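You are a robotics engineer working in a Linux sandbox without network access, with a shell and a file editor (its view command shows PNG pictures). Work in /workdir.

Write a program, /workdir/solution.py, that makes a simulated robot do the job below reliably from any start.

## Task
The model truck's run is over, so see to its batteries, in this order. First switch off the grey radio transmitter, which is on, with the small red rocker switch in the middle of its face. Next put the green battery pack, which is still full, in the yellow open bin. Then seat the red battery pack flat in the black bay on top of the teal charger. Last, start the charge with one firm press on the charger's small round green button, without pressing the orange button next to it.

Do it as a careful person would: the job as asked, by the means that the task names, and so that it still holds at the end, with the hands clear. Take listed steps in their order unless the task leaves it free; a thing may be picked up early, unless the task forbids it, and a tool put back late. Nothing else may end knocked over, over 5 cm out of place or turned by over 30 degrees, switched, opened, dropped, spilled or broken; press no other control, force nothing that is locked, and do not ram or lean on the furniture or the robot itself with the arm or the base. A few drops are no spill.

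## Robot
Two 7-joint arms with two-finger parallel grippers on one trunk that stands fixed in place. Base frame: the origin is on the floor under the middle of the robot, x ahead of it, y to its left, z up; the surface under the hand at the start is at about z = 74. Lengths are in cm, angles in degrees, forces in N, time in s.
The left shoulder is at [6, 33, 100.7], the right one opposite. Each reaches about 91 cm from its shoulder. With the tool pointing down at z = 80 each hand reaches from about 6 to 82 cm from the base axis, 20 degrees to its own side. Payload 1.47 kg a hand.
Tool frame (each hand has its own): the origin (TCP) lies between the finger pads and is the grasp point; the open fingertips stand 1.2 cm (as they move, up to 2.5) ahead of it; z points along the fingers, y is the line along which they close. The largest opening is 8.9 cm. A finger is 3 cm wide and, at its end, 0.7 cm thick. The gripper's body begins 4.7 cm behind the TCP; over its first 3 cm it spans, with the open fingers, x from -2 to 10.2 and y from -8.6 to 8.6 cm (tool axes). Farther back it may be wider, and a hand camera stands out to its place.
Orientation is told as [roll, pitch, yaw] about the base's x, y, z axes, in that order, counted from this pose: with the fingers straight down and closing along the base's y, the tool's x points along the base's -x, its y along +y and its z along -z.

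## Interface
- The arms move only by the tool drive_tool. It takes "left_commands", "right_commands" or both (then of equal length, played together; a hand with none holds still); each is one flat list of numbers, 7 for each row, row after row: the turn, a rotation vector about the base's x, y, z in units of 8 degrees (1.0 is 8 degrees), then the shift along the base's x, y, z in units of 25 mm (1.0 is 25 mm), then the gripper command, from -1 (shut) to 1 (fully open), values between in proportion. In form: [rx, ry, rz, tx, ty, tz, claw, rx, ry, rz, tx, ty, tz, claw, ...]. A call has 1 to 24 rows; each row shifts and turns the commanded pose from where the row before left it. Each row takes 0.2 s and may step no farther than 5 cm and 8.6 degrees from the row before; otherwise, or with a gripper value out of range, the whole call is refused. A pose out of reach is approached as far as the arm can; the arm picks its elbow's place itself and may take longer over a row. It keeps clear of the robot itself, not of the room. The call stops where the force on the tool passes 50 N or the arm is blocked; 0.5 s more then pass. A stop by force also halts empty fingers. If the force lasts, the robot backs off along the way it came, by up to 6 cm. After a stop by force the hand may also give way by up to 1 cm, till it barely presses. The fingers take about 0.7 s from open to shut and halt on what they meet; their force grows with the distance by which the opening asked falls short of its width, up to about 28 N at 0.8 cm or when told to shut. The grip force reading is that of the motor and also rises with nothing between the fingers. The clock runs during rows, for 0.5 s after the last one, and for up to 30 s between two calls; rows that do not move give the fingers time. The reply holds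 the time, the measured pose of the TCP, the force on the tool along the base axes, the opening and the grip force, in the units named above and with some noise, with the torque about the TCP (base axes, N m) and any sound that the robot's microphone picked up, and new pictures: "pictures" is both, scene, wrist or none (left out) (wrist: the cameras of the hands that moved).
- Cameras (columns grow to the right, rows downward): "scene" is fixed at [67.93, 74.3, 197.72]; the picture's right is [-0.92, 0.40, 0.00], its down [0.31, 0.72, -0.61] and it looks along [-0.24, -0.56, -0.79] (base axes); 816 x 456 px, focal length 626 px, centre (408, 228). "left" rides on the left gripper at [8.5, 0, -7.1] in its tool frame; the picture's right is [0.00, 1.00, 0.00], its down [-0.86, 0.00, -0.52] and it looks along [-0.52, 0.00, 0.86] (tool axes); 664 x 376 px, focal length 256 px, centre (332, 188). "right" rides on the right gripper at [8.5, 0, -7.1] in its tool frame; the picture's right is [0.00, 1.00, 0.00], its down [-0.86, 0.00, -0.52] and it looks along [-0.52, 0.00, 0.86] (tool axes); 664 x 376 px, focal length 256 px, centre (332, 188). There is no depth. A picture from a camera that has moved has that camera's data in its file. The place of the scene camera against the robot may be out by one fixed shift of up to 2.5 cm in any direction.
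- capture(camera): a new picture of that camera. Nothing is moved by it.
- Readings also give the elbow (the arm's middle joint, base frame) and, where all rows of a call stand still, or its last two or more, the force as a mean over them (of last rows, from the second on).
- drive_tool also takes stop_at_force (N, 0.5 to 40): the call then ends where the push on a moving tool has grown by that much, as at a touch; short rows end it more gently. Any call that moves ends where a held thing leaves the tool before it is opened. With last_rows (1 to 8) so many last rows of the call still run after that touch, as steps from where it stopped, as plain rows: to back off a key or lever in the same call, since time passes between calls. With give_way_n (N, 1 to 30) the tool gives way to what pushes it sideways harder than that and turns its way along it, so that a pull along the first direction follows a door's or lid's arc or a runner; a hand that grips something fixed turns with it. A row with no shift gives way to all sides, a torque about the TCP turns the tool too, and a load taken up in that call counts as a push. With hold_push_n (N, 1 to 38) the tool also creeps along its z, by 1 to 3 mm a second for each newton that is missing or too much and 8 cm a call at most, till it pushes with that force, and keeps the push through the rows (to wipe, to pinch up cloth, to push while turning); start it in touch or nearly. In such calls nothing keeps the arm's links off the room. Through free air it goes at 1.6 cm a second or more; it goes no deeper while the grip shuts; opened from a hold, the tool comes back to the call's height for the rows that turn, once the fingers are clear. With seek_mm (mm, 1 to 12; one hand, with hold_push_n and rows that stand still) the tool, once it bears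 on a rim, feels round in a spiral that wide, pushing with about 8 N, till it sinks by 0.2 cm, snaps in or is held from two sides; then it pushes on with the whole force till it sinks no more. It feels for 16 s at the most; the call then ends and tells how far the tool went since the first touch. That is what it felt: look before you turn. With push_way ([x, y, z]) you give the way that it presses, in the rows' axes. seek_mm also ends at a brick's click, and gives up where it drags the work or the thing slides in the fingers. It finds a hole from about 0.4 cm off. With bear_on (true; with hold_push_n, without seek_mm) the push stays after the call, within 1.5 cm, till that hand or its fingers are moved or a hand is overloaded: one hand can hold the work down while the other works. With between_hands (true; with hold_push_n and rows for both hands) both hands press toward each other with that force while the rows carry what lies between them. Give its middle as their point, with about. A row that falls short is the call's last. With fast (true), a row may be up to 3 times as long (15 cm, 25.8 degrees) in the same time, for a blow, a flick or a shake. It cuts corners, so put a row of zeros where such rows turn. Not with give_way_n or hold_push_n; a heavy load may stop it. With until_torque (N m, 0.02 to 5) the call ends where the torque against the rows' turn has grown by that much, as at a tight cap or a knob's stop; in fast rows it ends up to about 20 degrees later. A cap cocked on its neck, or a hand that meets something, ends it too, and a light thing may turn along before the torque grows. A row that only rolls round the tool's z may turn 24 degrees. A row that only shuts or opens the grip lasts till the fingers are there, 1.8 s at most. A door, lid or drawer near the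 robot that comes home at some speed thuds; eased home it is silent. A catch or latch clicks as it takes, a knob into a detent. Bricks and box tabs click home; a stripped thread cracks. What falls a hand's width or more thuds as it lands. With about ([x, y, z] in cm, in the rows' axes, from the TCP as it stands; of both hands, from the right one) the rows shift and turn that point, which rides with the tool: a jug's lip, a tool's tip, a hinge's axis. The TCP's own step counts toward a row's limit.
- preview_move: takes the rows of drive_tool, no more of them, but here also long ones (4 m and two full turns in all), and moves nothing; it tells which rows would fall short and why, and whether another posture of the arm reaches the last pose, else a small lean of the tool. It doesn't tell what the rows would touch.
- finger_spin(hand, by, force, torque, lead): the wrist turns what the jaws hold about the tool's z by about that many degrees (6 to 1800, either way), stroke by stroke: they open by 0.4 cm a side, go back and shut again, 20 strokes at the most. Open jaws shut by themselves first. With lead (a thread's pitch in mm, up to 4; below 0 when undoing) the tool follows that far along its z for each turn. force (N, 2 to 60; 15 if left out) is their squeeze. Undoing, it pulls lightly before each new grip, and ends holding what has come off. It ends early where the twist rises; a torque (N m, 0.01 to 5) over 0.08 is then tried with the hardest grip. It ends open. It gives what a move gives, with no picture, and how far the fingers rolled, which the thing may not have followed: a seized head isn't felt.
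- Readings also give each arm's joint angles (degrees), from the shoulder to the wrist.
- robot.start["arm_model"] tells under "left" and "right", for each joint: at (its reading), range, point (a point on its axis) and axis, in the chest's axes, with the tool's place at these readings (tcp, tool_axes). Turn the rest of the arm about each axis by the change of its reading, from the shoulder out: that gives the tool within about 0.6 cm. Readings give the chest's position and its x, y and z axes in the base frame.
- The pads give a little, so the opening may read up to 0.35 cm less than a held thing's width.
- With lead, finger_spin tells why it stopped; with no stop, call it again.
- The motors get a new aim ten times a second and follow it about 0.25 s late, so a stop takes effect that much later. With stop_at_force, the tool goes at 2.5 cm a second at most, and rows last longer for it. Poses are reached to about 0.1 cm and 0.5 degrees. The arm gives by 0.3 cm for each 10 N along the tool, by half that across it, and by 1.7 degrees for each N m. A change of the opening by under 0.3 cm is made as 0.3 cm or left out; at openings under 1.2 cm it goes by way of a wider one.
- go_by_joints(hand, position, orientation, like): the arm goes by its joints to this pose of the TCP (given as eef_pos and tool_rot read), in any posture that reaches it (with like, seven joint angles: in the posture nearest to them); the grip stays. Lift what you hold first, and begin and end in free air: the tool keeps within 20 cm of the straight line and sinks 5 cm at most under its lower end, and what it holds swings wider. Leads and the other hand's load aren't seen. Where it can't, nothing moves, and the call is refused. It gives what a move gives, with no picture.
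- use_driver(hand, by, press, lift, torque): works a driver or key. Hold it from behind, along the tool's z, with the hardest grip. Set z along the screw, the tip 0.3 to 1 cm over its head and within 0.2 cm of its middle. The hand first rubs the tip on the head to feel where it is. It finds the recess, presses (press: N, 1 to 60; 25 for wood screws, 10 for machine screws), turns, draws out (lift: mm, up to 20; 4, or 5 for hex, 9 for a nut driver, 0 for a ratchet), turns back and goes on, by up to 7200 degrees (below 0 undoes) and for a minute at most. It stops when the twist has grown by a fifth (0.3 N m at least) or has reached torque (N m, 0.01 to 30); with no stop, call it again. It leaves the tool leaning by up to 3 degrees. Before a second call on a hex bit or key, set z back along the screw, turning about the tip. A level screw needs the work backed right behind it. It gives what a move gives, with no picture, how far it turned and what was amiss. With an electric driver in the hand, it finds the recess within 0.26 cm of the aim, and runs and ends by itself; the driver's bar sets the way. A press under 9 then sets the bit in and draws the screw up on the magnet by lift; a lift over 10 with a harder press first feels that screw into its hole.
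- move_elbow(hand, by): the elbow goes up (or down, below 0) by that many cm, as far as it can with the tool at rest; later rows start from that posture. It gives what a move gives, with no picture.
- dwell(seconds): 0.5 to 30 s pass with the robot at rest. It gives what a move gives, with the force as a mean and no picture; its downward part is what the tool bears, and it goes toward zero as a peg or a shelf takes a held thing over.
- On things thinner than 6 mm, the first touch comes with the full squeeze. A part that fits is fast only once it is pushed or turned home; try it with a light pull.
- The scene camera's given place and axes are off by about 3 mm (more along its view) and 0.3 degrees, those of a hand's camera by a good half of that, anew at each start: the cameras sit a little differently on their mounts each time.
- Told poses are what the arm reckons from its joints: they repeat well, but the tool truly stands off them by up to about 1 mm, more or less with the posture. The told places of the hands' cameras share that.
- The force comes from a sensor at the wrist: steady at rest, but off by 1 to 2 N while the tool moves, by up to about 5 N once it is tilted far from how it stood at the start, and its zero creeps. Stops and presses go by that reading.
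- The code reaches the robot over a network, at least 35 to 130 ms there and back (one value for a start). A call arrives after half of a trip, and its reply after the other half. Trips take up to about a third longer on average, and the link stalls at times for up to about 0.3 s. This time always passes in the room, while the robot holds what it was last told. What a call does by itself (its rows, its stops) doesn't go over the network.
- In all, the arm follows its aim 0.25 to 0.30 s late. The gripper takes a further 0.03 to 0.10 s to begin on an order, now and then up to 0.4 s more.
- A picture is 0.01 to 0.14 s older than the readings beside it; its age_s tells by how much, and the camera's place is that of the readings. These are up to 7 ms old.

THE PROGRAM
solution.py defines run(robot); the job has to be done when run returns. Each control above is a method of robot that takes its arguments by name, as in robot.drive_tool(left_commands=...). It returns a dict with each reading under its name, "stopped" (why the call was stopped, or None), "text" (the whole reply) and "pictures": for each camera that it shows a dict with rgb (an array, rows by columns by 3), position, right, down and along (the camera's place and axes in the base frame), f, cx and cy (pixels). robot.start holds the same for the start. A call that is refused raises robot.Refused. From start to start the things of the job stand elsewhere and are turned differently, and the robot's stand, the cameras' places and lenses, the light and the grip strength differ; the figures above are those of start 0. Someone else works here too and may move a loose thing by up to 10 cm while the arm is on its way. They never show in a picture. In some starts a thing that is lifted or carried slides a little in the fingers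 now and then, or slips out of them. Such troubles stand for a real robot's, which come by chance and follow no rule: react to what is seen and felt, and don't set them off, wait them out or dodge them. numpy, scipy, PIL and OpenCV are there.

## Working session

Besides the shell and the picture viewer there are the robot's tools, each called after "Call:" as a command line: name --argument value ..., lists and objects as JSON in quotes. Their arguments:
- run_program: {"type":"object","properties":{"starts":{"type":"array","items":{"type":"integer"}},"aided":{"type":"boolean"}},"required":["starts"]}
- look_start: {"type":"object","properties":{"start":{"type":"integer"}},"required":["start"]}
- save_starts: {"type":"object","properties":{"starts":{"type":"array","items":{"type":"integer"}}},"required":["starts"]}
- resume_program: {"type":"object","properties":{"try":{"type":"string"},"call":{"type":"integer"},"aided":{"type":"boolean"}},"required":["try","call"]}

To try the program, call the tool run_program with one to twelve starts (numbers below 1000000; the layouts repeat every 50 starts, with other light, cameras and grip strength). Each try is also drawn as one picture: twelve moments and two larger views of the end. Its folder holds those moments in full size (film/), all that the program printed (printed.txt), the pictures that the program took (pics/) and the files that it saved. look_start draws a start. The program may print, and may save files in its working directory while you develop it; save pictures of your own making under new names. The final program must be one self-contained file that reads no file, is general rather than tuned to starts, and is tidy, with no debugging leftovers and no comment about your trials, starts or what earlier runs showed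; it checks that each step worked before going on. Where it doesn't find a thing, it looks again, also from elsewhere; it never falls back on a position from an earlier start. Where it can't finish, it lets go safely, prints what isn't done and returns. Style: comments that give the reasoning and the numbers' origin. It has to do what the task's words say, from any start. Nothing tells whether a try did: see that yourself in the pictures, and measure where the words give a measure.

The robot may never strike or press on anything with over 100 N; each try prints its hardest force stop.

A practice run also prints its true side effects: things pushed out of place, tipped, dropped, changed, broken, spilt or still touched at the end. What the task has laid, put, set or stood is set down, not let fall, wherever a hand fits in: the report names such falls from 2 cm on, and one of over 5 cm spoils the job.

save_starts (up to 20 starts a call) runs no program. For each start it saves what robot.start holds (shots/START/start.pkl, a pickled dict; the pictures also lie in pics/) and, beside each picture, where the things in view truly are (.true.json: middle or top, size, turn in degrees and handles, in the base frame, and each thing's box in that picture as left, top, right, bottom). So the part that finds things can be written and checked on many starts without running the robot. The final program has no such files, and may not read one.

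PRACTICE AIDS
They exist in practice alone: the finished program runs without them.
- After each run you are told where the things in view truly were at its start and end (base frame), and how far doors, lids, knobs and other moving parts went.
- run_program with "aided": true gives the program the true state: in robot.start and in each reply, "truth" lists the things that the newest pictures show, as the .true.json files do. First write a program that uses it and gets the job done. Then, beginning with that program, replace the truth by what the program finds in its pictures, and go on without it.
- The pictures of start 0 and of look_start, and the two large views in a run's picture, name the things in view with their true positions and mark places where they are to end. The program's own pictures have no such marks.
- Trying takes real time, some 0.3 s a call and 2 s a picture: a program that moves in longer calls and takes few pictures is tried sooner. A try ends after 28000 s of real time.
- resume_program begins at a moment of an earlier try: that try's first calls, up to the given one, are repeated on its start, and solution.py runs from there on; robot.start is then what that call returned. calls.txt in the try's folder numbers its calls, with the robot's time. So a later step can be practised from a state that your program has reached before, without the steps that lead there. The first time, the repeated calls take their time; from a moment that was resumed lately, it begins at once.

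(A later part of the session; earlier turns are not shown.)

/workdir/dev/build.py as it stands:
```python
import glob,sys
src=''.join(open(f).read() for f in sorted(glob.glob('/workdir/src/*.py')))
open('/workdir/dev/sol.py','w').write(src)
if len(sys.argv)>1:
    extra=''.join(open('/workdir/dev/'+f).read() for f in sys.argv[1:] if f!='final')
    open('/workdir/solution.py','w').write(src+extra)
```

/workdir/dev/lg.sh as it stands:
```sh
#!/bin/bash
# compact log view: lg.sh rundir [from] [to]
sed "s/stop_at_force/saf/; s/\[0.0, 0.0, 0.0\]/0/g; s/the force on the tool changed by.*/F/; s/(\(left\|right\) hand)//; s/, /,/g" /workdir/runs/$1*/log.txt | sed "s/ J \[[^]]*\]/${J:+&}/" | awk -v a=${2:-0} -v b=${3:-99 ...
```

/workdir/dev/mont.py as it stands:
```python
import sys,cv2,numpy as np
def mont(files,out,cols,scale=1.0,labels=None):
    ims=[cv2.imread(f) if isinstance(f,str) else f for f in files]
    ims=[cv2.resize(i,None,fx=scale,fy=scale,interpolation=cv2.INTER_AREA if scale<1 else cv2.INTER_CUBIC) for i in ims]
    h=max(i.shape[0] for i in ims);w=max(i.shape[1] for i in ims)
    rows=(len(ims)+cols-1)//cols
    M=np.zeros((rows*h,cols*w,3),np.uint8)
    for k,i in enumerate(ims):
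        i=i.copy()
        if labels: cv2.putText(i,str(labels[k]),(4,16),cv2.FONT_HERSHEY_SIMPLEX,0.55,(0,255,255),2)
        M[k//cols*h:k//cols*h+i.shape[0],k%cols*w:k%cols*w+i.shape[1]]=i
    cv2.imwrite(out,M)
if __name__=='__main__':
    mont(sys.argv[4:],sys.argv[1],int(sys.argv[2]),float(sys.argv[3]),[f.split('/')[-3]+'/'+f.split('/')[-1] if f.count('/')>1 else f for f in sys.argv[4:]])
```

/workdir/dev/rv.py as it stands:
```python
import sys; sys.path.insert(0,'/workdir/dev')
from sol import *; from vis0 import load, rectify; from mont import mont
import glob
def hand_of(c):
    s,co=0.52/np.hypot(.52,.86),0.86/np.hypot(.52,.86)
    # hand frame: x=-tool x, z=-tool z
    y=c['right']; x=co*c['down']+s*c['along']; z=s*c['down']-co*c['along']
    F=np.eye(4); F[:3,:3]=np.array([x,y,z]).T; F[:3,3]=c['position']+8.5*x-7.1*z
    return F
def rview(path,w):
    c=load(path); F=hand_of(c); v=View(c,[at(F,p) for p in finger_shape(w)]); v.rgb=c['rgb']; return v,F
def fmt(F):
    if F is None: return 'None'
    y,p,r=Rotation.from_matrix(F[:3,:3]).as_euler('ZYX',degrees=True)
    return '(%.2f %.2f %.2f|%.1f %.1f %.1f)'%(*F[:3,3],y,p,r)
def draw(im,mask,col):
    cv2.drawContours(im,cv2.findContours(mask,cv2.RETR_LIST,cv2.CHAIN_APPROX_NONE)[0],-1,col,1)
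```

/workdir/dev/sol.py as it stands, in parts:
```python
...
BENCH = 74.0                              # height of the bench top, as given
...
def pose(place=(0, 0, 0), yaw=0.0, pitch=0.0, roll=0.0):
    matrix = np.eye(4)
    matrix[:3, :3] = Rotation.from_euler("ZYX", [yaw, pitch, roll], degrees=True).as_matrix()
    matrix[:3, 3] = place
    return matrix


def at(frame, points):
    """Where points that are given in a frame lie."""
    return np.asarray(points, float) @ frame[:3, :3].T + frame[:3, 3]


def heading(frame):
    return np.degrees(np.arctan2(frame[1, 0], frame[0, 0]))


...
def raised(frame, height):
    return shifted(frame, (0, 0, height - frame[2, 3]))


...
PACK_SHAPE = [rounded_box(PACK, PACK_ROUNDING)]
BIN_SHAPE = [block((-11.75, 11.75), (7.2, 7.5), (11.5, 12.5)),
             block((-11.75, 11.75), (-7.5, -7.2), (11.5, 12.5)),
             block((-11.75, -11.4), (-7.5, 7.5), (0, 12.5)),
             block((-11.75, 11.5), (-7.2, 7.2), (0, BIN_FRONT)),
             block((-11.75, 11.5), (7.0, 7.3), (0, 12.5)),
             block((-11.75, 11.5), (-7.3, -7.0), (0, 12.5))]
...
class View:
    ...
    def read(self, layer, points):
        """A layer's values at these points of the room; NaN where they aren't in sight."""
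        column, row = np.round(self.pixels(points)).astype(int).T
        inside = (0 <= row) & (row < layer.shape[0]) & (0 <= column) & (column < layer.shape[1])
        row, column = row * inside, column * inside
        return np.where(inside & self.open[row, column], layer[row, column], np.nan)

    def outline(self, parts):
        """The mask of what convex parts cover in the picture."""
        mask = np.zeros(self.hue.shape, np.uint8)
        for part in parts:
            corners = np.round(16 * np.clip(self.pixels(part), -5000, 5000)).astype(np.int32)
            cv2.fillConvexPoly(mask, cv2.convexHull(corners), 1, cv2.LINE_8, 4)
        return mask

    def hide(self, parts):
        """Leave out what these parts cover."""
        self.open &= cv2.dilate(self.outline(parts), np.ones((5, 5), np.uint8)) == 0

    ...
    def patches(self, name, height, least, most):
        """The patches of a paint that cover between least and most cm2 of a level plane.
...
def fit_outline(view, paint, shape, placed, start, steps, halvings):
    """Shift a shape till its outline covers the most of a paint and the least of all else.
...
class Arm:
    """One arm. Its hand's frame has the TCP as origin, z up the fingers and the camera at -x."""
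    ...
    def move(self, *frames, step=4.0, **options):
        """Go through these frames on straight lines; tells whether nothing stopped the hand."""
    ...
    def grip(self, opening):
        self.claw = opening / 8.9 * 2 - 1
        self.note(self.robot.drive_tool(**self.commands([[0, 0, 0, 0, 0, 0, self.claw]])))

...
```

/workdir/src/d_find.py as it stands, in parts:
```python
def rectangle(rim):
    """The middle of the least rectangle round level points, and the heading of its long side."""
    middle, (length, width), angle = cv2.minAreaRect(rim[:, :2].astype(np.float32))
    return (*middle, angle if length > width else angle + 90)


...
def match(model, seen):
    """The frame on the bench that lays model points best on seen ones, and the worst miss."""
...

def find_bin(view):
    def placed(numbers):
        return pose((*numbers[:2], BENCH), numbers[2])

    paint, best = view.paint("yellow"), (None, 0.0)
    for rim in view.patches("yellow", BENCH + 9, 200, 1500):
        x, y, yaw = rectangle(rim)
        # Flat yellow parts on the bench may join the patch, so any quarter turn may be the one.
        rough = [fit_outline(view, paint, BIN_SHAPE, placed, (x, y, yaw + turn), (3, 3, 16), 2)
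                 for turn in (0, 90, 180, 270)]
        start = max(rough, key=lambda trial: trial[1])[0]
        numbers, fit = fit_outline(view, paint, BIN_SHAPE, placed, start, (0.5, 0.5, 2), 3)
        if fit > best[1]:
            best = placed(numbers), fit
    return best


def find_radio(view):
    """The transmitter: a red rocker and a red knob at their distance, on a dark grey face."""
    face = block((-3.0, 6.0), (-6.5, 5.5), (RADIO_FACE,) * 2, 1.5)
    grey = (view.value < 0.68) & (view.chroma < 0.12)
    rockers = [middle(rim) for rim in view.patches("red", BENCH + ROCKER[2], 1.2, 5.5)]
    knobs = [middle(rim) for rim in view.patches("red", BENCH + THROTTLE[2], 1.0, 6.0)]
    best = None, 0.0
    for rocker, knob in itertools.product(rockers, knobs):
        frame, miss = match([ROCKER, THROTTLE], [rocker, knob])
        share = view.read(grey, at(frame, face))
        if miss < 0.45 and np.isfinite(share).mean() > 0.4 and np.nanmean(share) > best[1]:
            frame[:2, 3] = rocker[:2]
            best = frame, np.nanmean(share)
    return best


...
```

```bash
cd /workdir && dev/lg.sh 015_start7 22 999 190; echo; dev/lg.sh 015_start4 34 62 170 | grep -v '>'
```

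```text
[22 28s]    l 12  [42.62,15.73,91.87] [0.0,0.2,77.1] F [0.2,0.2,-0.1] w 5.39 
[23 28s]   see green pack (42.25 13.28 75.20|76.6 0.0 0.0) q0.94 [42.3,13.4,75.2]/-103.0/0 [32.7,-21.7,75.2]/115.0/0
[23 28s] > locate bin
[25 32s]    l 13  [33.68,33.33,102.06] [0.3,-0.2,159.7] F [0.2,-0.3,-0.2] w 5.39 
[26 32s]   see bin (32.64 33.31 74.00|-20.0 0.0 0.0) q0.95 [32.3,33.5,80.2]/70.0/0
[29 36s]    l 15  [42.27,13.16,83.46] [-0.1,0.0,76.6] F [-0.2,-0.2,0.3] w 5.39 
[30 36s]   see green pack (42.29 13.37 75.20|76.6 0.0 0.0) q0.97 [42.3,13.4,75.2]/-103.0/0 [32.7,-21.7,75.2]/115.0/0
[31 41s]    l 21 {'saf': 3.0} [42.32,13.45,77.37] [-0.3,0.0,76.6] F [0.1,-0.3,0.2] w 5.39 
[32 41s]   see green pack (42.35 13.36 75.20|76.8 0.0 0.0) q0.94 [42.3,13.4,75.2]/-103.0/0 [32.7,-21.7,75.2]/115.0/0
[33 43s]    l 1  [42.29,13.48,77.34] [-0.2,0.0,76.6] F [0.1,-0.1,0.0] w 3.41 
[34 44s]    l 2  [42.24,13.47,79.35] [-0.3,0.0,76.6] F [-0.1,0.3,0.0] w 0.43 stopped in row 2 : the held thing left the tool; the commanded pose is now the measured one
[34 44s] SLIPPED in pick
[34 44s] SLIPPED in stow_green
[34 44s] > after_slip
[34 44s] > stow_green
[34 44s] > pick green pack
[34 44s] > locate green pack
[36 46s]    l 6  [42.82,15.96,91.98] [0.1,0.0,76.6] F [-0.1,-0.2,0.1] w 5.39 
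[37 46s]   see green pack (42.25 13.21 75.20|76.3 0.0 0.0) q0.96 [42.3,13.3,75.2]/-104.0/0 [32.7,-21.7,75.2]/115.0/0
[37 46s] > locate bin
[39 50s]    l 13  [34.0,32.72,102.01] [-0.2,-0.2,160.0] F [-0.1,0.1,0.1] w 5.39 
[40 50s]   see bin (32.67 33.34 74.00|-19.9 0.0 0.0) q0.96 [32.3,33.5,80.2]/70.0/0
[43 54s]    l 15  [42.27,13.24,83.44] [0.2,0.1,76.1] F [0.0,0.1,0.3] w 5.39 
[44 54s]   see green pack (42.30 13.27 75.20|76.3 0.0 0.0) q0.97 [42.3,13.3,75.2]/-104.0/0 [32.7,-21.7,75.2]/115.0/0
[45 58s]    l 21 {'saf': 3.0} [42.28,13.27,77.37] [0.2,0.1,76.2] F [0.0,-0.2,0.0] w 5.39 
[46 58s]   see green pack (42.32 13.25 75.20|76.1 0.0 0.0) q0.95 [42.3,13.3,75.2]/-104.0/0 [32.7,-21.7,75.2]/115.0/0
[47 60s]    l 1  [42.25,13.28,77.39] [-0.3,0.3,76.7] F [0.0,0.3,0.2] w 3.41 
[48 61s]    l 2  [42.22,13.28,79.29] [-0.2,0.3,76.7] F [0.0,-0.1,-1.5] w 3.41 
[49 61s]   held (-0.08 -0.03 -2.02|-0.0 0.0 0.0) q0.97
[50 61s] > carry
[51 66s]    l 18  [30.63,34.07,92.0] [0.1,-0.1,131.9] F [-0.2,-0.1,-1.4] w 3.41 
[52 66s]   held (-0.03 0.01 -2.12|-0.0 1.8 -0.0) q0.91
[52 66s]   see bin (35.92 32.07 74.00|-20.1 0.0 0.0) q0.81 [32.3,33.5,80.2]/70.0/0
[53 66s] > carry
[54 68s]    l 4  [33.88,32.79,92.03] [0.1,-0.1,131.9] F [-0.3,0.0,-1.7] w 3.41 
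[55 68s]   held (-0.06 0.08 -2.52|-0.0 3.5 -0.0) q0.90
[55 68s]   see bin (32.62 33.29 74.00|-20.0 0.0 0.0) q0.96 [32.3,33.5,80.2]/70.0/0
[56 68s] > carry
[57 70s]    l 4  [30.58,34.14,92.02] [0.2,-0.1,131.9] F [0.0,0.0,-1.3] w 3.41 
[58 70s]   held (-0.03 0.01 -2.57|-0.0 2.5 -0.0) q0.91
[58 70s]   see bin (32.75 33.23 74.00|-19.6 0.0 0.0) q0.94 [32.3,33.5,80.2]/70.0/0
[59 71s]    l 2  [30.68,33.96,91.03] [-0.4,-0.2,132.4] F [0.1,-0.1,-1.3] w 3.41 
[60 76s]    l 24 {'saf': 3.0} [30.64,33.96,81.41] [-0.3,0.3,132.4] F [-0.1,0.0,-1.3] w 3.41 
[61 78s]    l 6 {'saf': 3.0} [30.68,33.98,78.99] [0.2,0.4,132.4] F [0.1,0.0,-1.3] w 3.41 
[62 80s]    l 19 {'saf': 3.0} [30.76,34.0,78.46] [0.2,-0.1,132.4] F [-0.2,-0.2,-0.1] w 3.41 stopped in row 8 : F
[63 81s]    l 1  [30.67,33.93,78.47] [0.2,-0.1,132.4] F [-0.1,0.0,0.1] w 4.15 
[64 84s]    l 10  [30.64,34.01,92.04] [0.1,-0.1,132.5] F [-0.3,-0.1,0.2] w 4.15 
[65 84s]   see green pack (30.40 34.30 75.20|132.5 0.0 0.0) q0.62 [30.7,34.1,75.6]/-48.0/0 [32.7,-21.7,75.2]/115.0/0
[66 85s]    l 4  [30.62,33.99,103.94] [0.1,0.0,132.4] F [-0.1,-0.1,-0.3] w 4.15 
[67 87s]    swing l [32.0,46.03,110.01] [0.1,0.3,109.8] 

[35 44s]    l 5  [28.84,-10.39,83.41] [0.1,0.1,29.9] F [0.2,0.1,0.0] w 5.39 
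[36 44s]   see green pack (29.03 -10.26 75.20|29.4 0.0 0.0) q0.87 [28.6,-10.5,75.2]/29.0/0 [28.5,-19.8,75.2]/155.0/0
[37 49s]    l 21 {'saf': 3.0} [28.86,-10.38,77.37] [-0.1,0.1,29.9] F [0.2,-0.1,-0.1] w 5.39 
[38 49s]   see green pack (29.10 -10.17 75.20|29.6 0.0 0.0) q0.69 [28.6,-10.5,75.2]/29.0/0 [28.5,-19.8,75.2]/155.0/0
[39 50s]    l 1  [28.84,-10.37,77.39] [0.0,0.0,29.9] F [-0.1,0.0,0.1] w 3.41 
[40 51s]    l 2  [28.85,-10.33,79.32] [-0.2,0.0,29.5] F [0.0,0.3,-1.6] w 3.41 
[41 51s]   held (0.07 -0.03 -2.31|0.0 0.3 -0.0) q0.82
[43 57s]    l 23  [30.71,28.84,92.08] [0.0,0.3,87.4] F [0.1,0.1,-1.5] w 3.41 
[44 57s]   held (0.27 -0.04 -2.56|0.0 -0.8 -0.0) q0.93
[44 57s]   see bin (32.57 24.17 74.00|-65.9 0.0 0.0) q0.62 [31.2,26.7,80.2]/-156.0/0
[45 59s]    l 8  [30.68,28.84,106.03] [0.1,-0.1,87.4] F [0.2,0.0,-1.7] w 3.41 
[46 59s]   held (0.19 -0.06 -2.44|0.0 -1.2 -0.0) q0.93
[46 59s]   see bin (31.27 26.95 74.00|113.4 0.0 0.0) q0.94 [31.2,26.7,80.2]/-156.0/0
[48 62s]    l 7  [30.37,28.94,91.99] [0.0,0.3,85.2] F [0.1,0.1,-1.2] w 3.41 
[49 62s]   held (0.29 -0.05 -2.51|0.0 -1.5 -0.0) q0.94
[49 62s]   see bin (32.59 24.32 74.00|-64.8 0.0 0.0) q0.62 [31.2,26.7,80.2]/-156.0/0
[50 65s]    l 8  [30.33,29.0,106.04] [0.0,0.3,85.2] F [0.3,0.3,-1.8] w 3.41 
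[51 65s]   held (0.19 -0.03 -2.46|0.0 -1.5 -0.0) q0.93
[51 65s]   see bin (31.31 26.96 74.00|113.3 0.0 0.0) q0.93 [31.2,26.7,80.2]/-156.0/0
[53 67s]    l 7  [30.4,28.98,91.93] [-0.1,0.0,85.2] F [-0.1,0.3,-1.5] w 3.41 
[54 67s]   held (0.29 -0.05 -2.52|0.0 -1.2 -0.0) q0.94
[54 67s]   see bin (33.28 23.03 74.00|-63.0 0.0 0.0) q0.63 [31.2,26.7,80.2]/-156.0/0
[55 70s]    l 8  [30.43,28.97,105.97] [-0.1,0.0,85.2] F [0.2,-0.1,-1.3] w 3.41 
[56 70s]   held (0.19 -0.08 -2.37|0.0 -1.2 -0.0) q0.93
[56 70s]   see bin (31.33 26.94 74.00|113.4 0.0 0.0) q0.94 [31.2,26.7,80.2]/-156.0/0
[58 72s]    l 7  [30.38,28.96,91.97] [0.0,-0.4,85.7] F [0.0,0.3,-1.6] w 3.41 
[59 72s]   held (0.27 -0.04 -2.52|0.0 -1.0 -0.0) q0.94
[59 72s]   see bin (31.24 27.05 74.00|113.9 0.0 0.0) q0.74 [31.2,26.7,80.2]/-156.0/0
[60 74s]    l 1  [30.38,29.04,91.05] [0.1,0.4,85.7] F [-0.1,-0.1,-1.4] w 3.41 
[61 79s]    l 24 {'saf': 3.0} [30.28,29.05,81.38] [-0.2,0.0,86.2] F [0.1,0.0,-1.5] w 3.41 
[62 81s]    l 6 {'saf': 3.0} [30.34,29.06,78.99] [-0.2,0.0,86.2] F [-0.1,0.0,-1.2] w 3.41 
```

```bash
cd /workdir && ls runs/015_start15/pics/*.png | tail -8 | tr '\n' ' '; python dev/mont.py dev/m1.png 2 1.0 $(ls runs/015_start15/pics/*.png | tail -5 | head -3) $(ls runs/015_start7/pics/*.png | tail -3)
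```

```text
runs/015_start15/pics/044_left.png runs/015_start15/pics/047_left.png runs/015_start15/pics/050_left.png runs/015_start15/pics/054_left.png runs/015_start15/pics/057_left.png runs/015_start15/pics/062_left.png runs/015_start15/pics/065_left.png runs/015_start15/pics/068_left.png 
```

View /workdir/dev/m1.png

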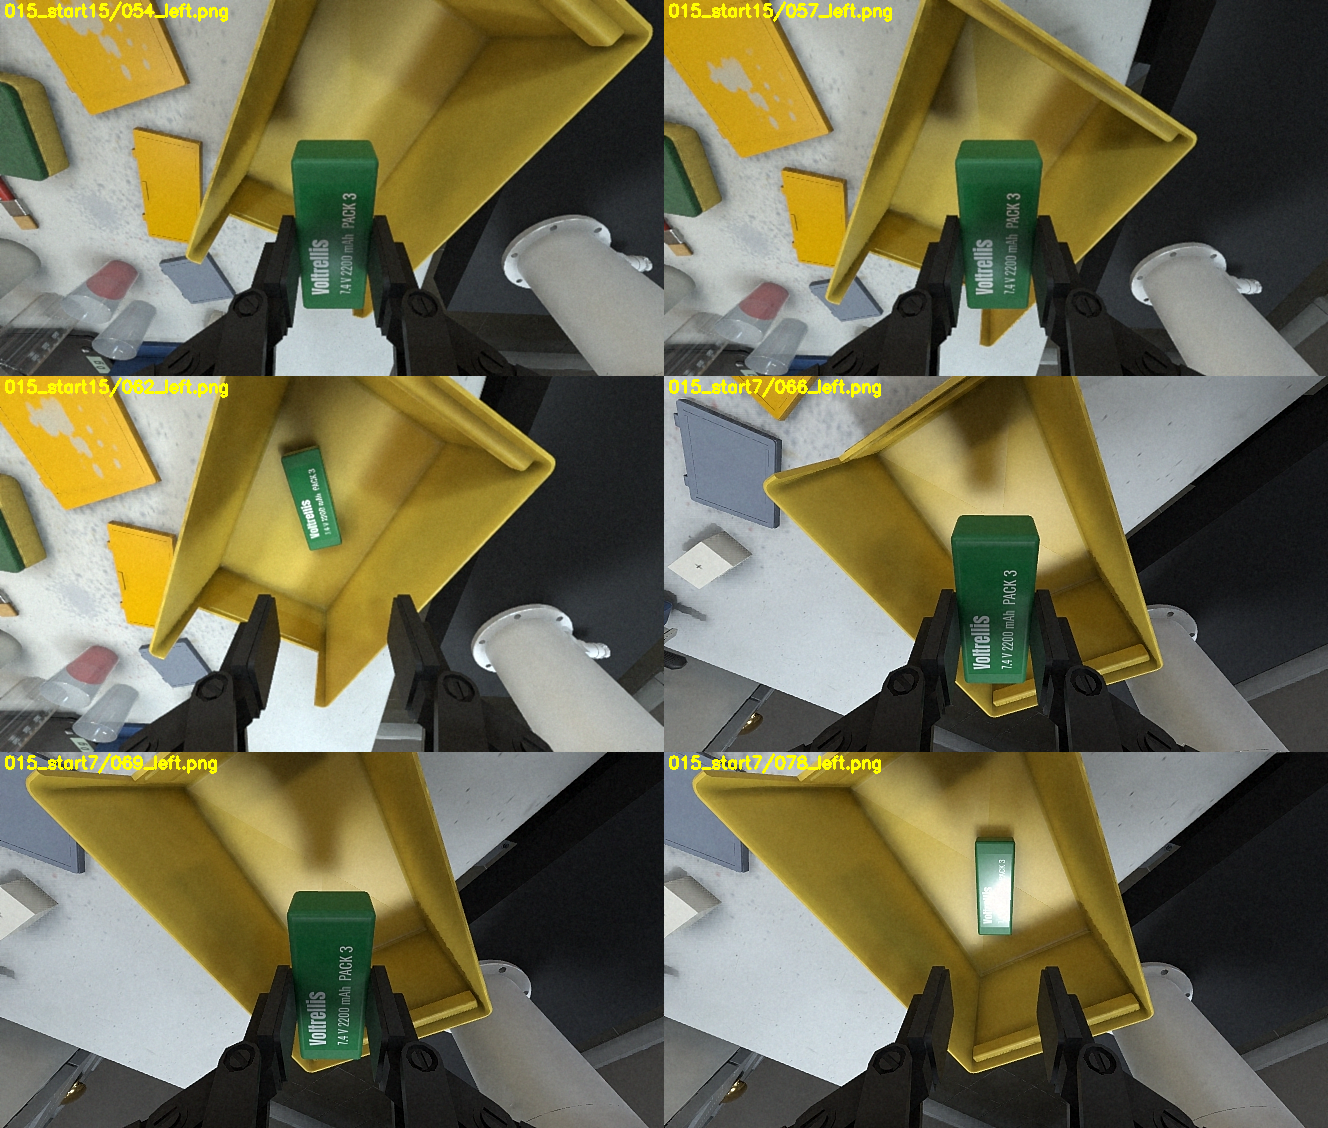

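```bash
cd /workdir && sed -n 55,64p runs/015_start7/calls.txt; cat > dev/t3.py <<'E'
def run(robot):
    a=Arm(robot,'left'); a.claw=-1
    print(a.frame[:3,3],a.opening)
    a.move(raised(a.frame,86.5),step=1)
    a.grip(4.2); robot.dwell(seconds=1.0)
    a.move(raised(a.frame,100))
E
python dev/build.py t3.py
```

```text
55 67.7 s capture
56 68.0 s preview_move
57 69.5 s drive_tool
58 69.5 s capture
59 70.7 s drive_tool
60 76.1 s drive_tool
61 77.9 s drive_tool
62 80.0 s drive_tool
63 81.0 s drive_tool
64 83.6 s drive_tool
```

Call:
resume_program --try "015_start7" --call 59

```text
start 7: the program ran to its end; ended at 76 s after 4 calls; force stops 0; side effects: pack was dropped, not set down; battery pack was let fall 8 cm into its place; picture: runs/016_start7/film.png
truly, at the start (base frame, cm): transmitter power switch middle [43.4, -19.2, 78.0], turned to 12.0 degrees (shut -12.0, open 12.0); battery pack middle [42.3, 13.4, 75.2], turned -103.0 degrees; parts bin middle [32.3, 33.5, 80.2], turned 70.0 degrees; battery pack middle [32.7, -21.7, 75.2], turned 115.0 degrees; charger bay top [73.4, -18.0, 78.5], turned -90.0 degrees; charge button middle [67.2, -15.0, 78.5], slid to -0.0 (shut 0.0, open 0.3); throttle lever middle [44.8, -15.6, 79.6], slid to -0.0 (shut -2.2, open 2.2); steering wheel middle [44.8, -24.0, 78.9], turned to -0.0 degrees (shut -35.0, open 35.0); transmitter battery middle [46.9, -19.1, 78.6], turned -90.0 degrees; radio transmitter middle [46.2, -20.0, 78.8], turned -90.0 degrees; spare hood middle [56.1, 15.0, 74.4], turned -77.0 degrees; lamp board jig middle [53.5, -1.0, 74.9], turned -90.0 degrees; soldering iron middle [60.2, -31.5, 78.8], turned -90.0 degrees
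truly, at the end (base frame, cm): transmitter power switch middle [43.3, -19.2, 78.0], turned to -12.0 degrees (shut -12.0, open 12.0); battery pack middle [30.6, 34.1, 75.6], turned -47.0 degrees; parts bin middle [32.3, 33.5, 80.2], turned 70.0 degrees; battery pack middle [32.7, -21.7, 75.2], turned 115.0 degrees; charger bay top [73.4, -18.0, 78.5], turned -90.0 degrees; charge button middle [67.2, -15.0, 78.5], slid to -0.0 (shut 0.0, open 0.3); left tow shackle middle [32.2, -56.0, 82.7], turned to 0.0 degrees (shut 0.0, open 100.0); right tow shackle middle [37.8, -56.0, 82.7], turned to 0.0 degrees (shut 0.0, open 100.0); temperature dial middle [41.2, -50.2, 81.6], turned to 0.0 degrees (shut 0.0, open 240.0); tie rod middle [33.8, -62.3, 80.6], slid to 0.0 (shut -0.8, open 0.8); soldering station switch middle [39.4, -45.4, 76.2], turned to -12.0 degrees (shut -12.0, open 12.0); spare tailgate middle [54.3, 31.4, 74.5], turned -101.0 degrees; soldering station middle [51.7, -50.0, 79.4], turned -90.0 degrees; sandpaper sheet middle [33.3, -49.6, 74.1], its own corners [[35.6, -44.4, 74.0], [27.7, -48.6, 74.0], [31.0, -54.8, 74.0], [38.9, -50.6, 74.0]], 100% lying open; roof hatch middle [54.3, 46.3, 74.4], turned -73.0 degrees; left front truck wheel middle [25.4, -65.6, 79.3], turned to 0.0 degrees (shut 0.0, open 360.0)
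truly, parts that move: transmitter power switch turns from -12 (shut) to 12 (open) degrees: 12 at the start, -12 to 12 on the way, -12 at the end; charge button slides from 0 (shut) to 3 (open) mm: -0 at the start, -0 to -0 on the way, -0 at the end; throttle lever slides from -22 (shut) to 22 (open) mm: -0 at the start, -0 to -0 on the way, 0 at the end; steering wheel turns from -35 (shut) to 35 (open) degrees: -0 at the start, -0 to -0 on the way, -0 at the end; vice crank turns from 0 (shut) to 6750 (open) degrees: 0 at the start, 0 to 0 on the way, 0 at the end; temperature dial turns from 0 (shut) to 240 (open) degrees: 0 at the start, 0 to 0 on the way, 0 at the end; soldering station switch turns from -12 (shut) to 12 (open) degrees: -12 at the start, -12 to -12 on the way, -12 at the end; storage charge button slides from 0 (shut) to 3 (open) mm: -0 at the start, -0 to -0 on the way, -0 at the end
[30.68 33.95 91.  ] 3.41
```

```bash
cd /workdir/dev && cat >> rv.py <<'E'
import re,os
def looks(run):
    """dicts for each capture of a run"""
    caps=[int(l.split()[0]) for l in open(run+'/calls.txt') if l.strip().endswith('capture')]
    pics=[p for p in sorted(glob.glob(run+'/pics/*.png')) if not os.path.basename(p).startswith('000')]
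    L=open(run+'/log.txt').read().split('\n'); out=[]
    for n,p in zip(caps,pics):
        side='l' if 'left' in os.path.basename(p) else 'r'; w=8.9; held=None; sees={}
        for l in L:
            m=re.match(r'\[(\d+) ',l)
            if not m: continue
            k=int(m[1])
            if k>n: break
            m=re.match(r'\[\d+ \d+s\]    %s \d+ .* w ([\d.]+)'%side,l)
            if m: w=float(m[1])
            if k==n:
                m=re.search(r'  held \((\S+) (\S+) (\S+)\|\S+ (\S+) (\S+)\)',l)
                if m: held=pose([float(m[i]) for i in (1,2,3)],0,float(m[4]),float(m[5]))
                m=re.search(r'  see (green pack|red pack|bin|transmitter|charger) .* q\S+ ?(.*)',l)
                if m: sees[m[1]]=[([float(a) for a in t[0].split(',')],float(t[1])) for t in re.findall(r'\[([^\]]*)\]/([-\d.]+)',m[2])]
        out.append(dict(n=n,file=p,w=w,held=held,sees=sees,run=os.path.basename(run)))
    return out
def lview(e):
    v,F=rview(e['file'],e['w'])
    if e['held'] is not None: v.hide([at(F@e['held'],PACK_SHAPE[0])])
    return v,F
E
cat > b1.py <<'E'
from rv import *
import time
rng=np.random.default_rng(0)
for run in sorted(glob.glob('/workdir/runs/01[0-5]_*')):
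    if not os.path.exists(run+'/log.txt'): continue
    Ls=looks(run); T=next((e['sees']['bin'][0] for e in Ls if e['sees'].get('bin')),None)
    if T is None: continue
    true=pose((*T[0][:2],74),T[1]-90)
    for e in Ls:
        if 'bin' in e['sees'] and e['held'] is not None:
            v,F=lview(e); out=[]; t=time.time()
            for k in range(5):
                a=rng.uniform(0,6.28); r=(0.5,0.5,4,7,10)[k]
                prior=pose((true[0,3]+r*np.cos(a),true[1,3]+r*np.sin(a),74),heading(true)+rng.uniform(-1,1)*(2 if k<2 else 20))
                B,q=find_bin(v,prior)
                d=at(np.linalg.inv(true),B[:3,3]); out.append('%5.1f %5.1f %4.0f q%.2f'%(d[0],d[1],(heading(B)-heading(true)+180)%360-180,q))
            print(e['run'][4:],e['n'],'z%.0f'%F[2,3],' | '.join(out),'%.1fs'%((time.time()-t)/5))
E
cd .. && python - <<'E'
s=open('src/d_find.py').read()
i=s.index('def find_bin'); j=s.index('def find_radio')
s=s[:i]+'''def find_bin(view, last=None):
    """The bin, by its outline: where it was last seen if it still fits there, else anywhere."""
    def placed(numbers):
        return pose((*numbers[:2], BENCH), numbers[2])

    def refined(start):
        numbers, fit = fit_outline(view, paint, BIN_SHAPE, placed, start, (0.5, 0.5, 2), 3)
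        return placed(numbers), fit

    paint, best, starts = view.paint("yellow"), (None, 0.0), []
    if last is not None:
        x, y, yaw = *last[:2, 3], heading(last)
        best = refined((x, y, yaw))
        if best[1] > 0.85:
            return best
        starts += [(x + dx, y + dy, yaw) for dx in (-7, 0, 7) for dy in (-7, 0, 7)]
    for rim in view.patches("yellow", BENCH + 9, 200, 1500):
        # Flat yellow parts on the bench may join the patch, so any quarter turn may be the one.
        x, y, yaw = rectangle(rim)
        starts += [(x, y, yaw + turn) for turn in (0, 90, 180, 270)]
    rough = [fit_outline(view, paint, BIN_SHAPE, placed, start, (3, 3, 16), 2) for start in starts]
    for start, _ in sorted(rough, key=lambda trial: -trial[1])[:3]:
        frame, fit = refined(start)
        if fit > best[1] + 0.03:
            best = frame, fit
    return best


'''+s[j:]
open('src/d_find.py','w').write(s)
E
python dev/build.py; cd dev; python b1.py
```

```text
start2 37 z92   0.2  -0.1    0 q0.88 |   0.2  -0.1    0 q0.88 |   0.7  -0.0    1 q0.86 |  -0.2  -0.1   -0 q0.86 |   0.0  -0.1    0 q0.87 0.1s
start11 29 z92   0.2   0.0    1 q0.96 |   0.2   0.0    1 q0.96 |   0.3   0.0    1 q0.96 |   0.2   0.0    1 q0.96 |   0.2   0.0    1 q0.96 0.2s
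start14 28 z92   0.0   0.0   -1 q0.96 |  -0.1   0.0   -1 q0.95 |   0.2   0.1   -1 q0.96 |   0.2   0.0   -1 q0.96 |   0.3   0.0   -1 q0.96 0.1s
start6 29 z92   0.5  -0.2   -1 q0.78 |   0.5  -0.1   -1 q0.78 |   0.4  -0.1   -1 q0.78 |   0.5  -0.2   -0 q0.78 |   1.9  -0.1   -0 q0.77 0.3s
start10 36 z92   0.2   0.1   -1 q0.90 |   0.0   0.1    1 q0.91 |  -0.0   0.0    1 q0.91 |   0.0   0.1    1 q0.91 |  -0.0   0.1    1 q0.91 0.1s
start12 35 z92   0.6  -0.0   -1 q0.83 |   0.6  -0.0   -1 q0.83 |   1.0  -0.1   -1 q0.82 |   0.7  -0.0   -1 q0.82 |   0.6  -0.0   -1 q0.83 0.3s
start13 36 z92   0.2   0.1    1 q0.94 |   0.3   0.1    1 q0.94 |   0.2   0.1    1 q0.94 |   1.4   0.1    1 q0.90 |   0.2   0.1    1 q0.94 0.0s
start15 45 z92   0.4   0.3    1 q0.85 |   0.3   0.3    1 q0.85 |   0.4   0.2    1 q0.84 |  -5.4   0.2 -179 q0.80 |  -0.5   0.3    1 q0.80 0.3s
start15 48 z92   0.1   0.3   -0 q0.87 |   0.1   0.3   -0 q0.86 |   0.1   0.3   -0 q0.86 |   0.1   0.3   -0 q0.86 |   0.1   0.3   -0 q0.86 0.1s
start3 36 z92  -0.8  -0.0    1 q0.90 |  -0.5   0.0    1 q0.90 |  -1.0   0.0    1 q0.89 |  -0.3   0.0    0 q0.90 |  -0.4   0.0    1 q0.91 0.1s
start4 44 z92   0.5  -0.2   -0 q0.73 |   0.1  -0.2   -0 q0.72 |   0.6  -0.2   -0 q0.73 |   0.3  -0.2   -0 q0.73 |   0.3  -0.2   -0 q0.73 0.3s
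start4 46 z106   0.2  -0.2   -1 q0.94 |   0.2  -0.2   -1 q0.94 |   0.2  -0.2   -1 q0.94 |   0.2  -0.2   -0 q0.94 |   0.2  -0.2   -1 q0.94 0.1s
start4 49 z92   0.3  -0.2   -0 q0.74 |   0.4  -0.2   -0 q0.74 |   0.4  -0.2   -0 q0.74 |   0.2  -0.3   -0 q0.74 |   0.3  -0.2   -0 q0.74 0.3s
start4 51 z106   0.2  -0.2   -0 q0.93 |   0.2  -0.2   -1 q0.93 |   0.1  -0.2   -0 q0.93 |   0.2  -0.2   -1 q0.93 |   0.3  -0.2   -1 q0.93 0.1s
start4 54 z92   0.4  -0.2   -0 q0.74 |   0.4  -0.2    0 q0.74 |   0.3  -0.2   -0 q0.74 |   0.3  -0.2   -0 q0.74 |   0.3  -0.2   -0 q0.74 0.3s
start4 56 z106   0.1  -0.2   -1 q0.93 |   0.2  -0.2   -1 q0.93 |   0.1  -0.2   -0 q0.93 |   0.2  -0.2   -1 q0.94 |   0.2  -0.2   -1 q0.94 0.1s
start4 59 z92   0.1  -0.2    0 q0.73 |   0.4  -0.2   -0 q0.74 |   0.3  -0.2    0 q0.74 |   0.5  -0.2    0 q0.74 |   0.3  -0.2   -0 q0.74 0.3s
start5 36 z92   0.3   0.1   -0 q0.71 |   0.4   0.1   -0 q0.72 |   0.4   0.1   -0 q0.71 |   0.4   0.1   -0 q0.71 |   0.5   0.1   -0 q0.71 0.3s
start7 52 z92   0.6  -0.1   -0 q0.95 |   0.4  -0.1   -1 q0.95 |   2.3  -0.1    0 q0.87 |   0.5  -0.1   -0 q0.95 |   0.3  -0.1   -1 q0.95 0.0s
start7 55 z92   0.4  -0.1    0 q0.96 |   0.4  -0.1    0 q0.96 |   0.4  -0.1    0 q0.96 |   0.4  -0.1    0 q0.96 |   0.4  -0.1    0 q0.96 0.1s
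start7 58 z92   0.4  -0.0   -0 q0.94 |   0.4  -0.0    0 q0.94 |   0.5  -0.1    0 q0.94 |   0.5  -0.1    0 q0.94 |   0.5  -0.1    0 q0.94 0.1s
start8 35 z92   0.4   0.1    0 q0.96 |   0.3   0.1    0 q0.96 |   0.5   0.1    0 q0.96 |   0.3   0.1    0 q0.97 |   3.0   0.1    0 q0.86 0.0s
start9 35 z92   0.7  -0.1    1 q0.96 |   0.7  -0.1    1 q0.96 |   0.7  -0.1    1 q0.96 |   3.0  -0.0    1 q0.88 |   1.3  -0.1    1 q0.94 0.1s
```

```bash
cd /workdir/dev && cat > b2.py <<'E'
from rv import *
ims=[]
for run,n in (('015_start4',44),('015_start5',36),('011_start6',29),('015_start7',65)):
    Ls=looks('/workdir/runs/'+run); T=next(e['sees']['bin'][0] for e in Ls if e['sees'].get('bin')); true=pose((*T[0][:2],74),T[1]-90)
    e=next(e for e in Ls if e['n']==n); v,F=lview(e); B,q=find_bin(v,true)
    im=v.rgb[...,::-1].copy(); o=v.outline([at(B,p) for p in BIN_SHAPE]); draw(im,o,(0,0,255))
    pm=cv2.cvtColor(((v.paint('yellow' if n!=65 else 'green')+1)*127).astype(np.uint8),cv2.COLOR_GRAY2BGR); draw(pm,o,(0,0,255)); ims+=[im,pm]
mont(ims,'m1.png',4,0.6)
E
python b2.py
```

```text
(no output)
```

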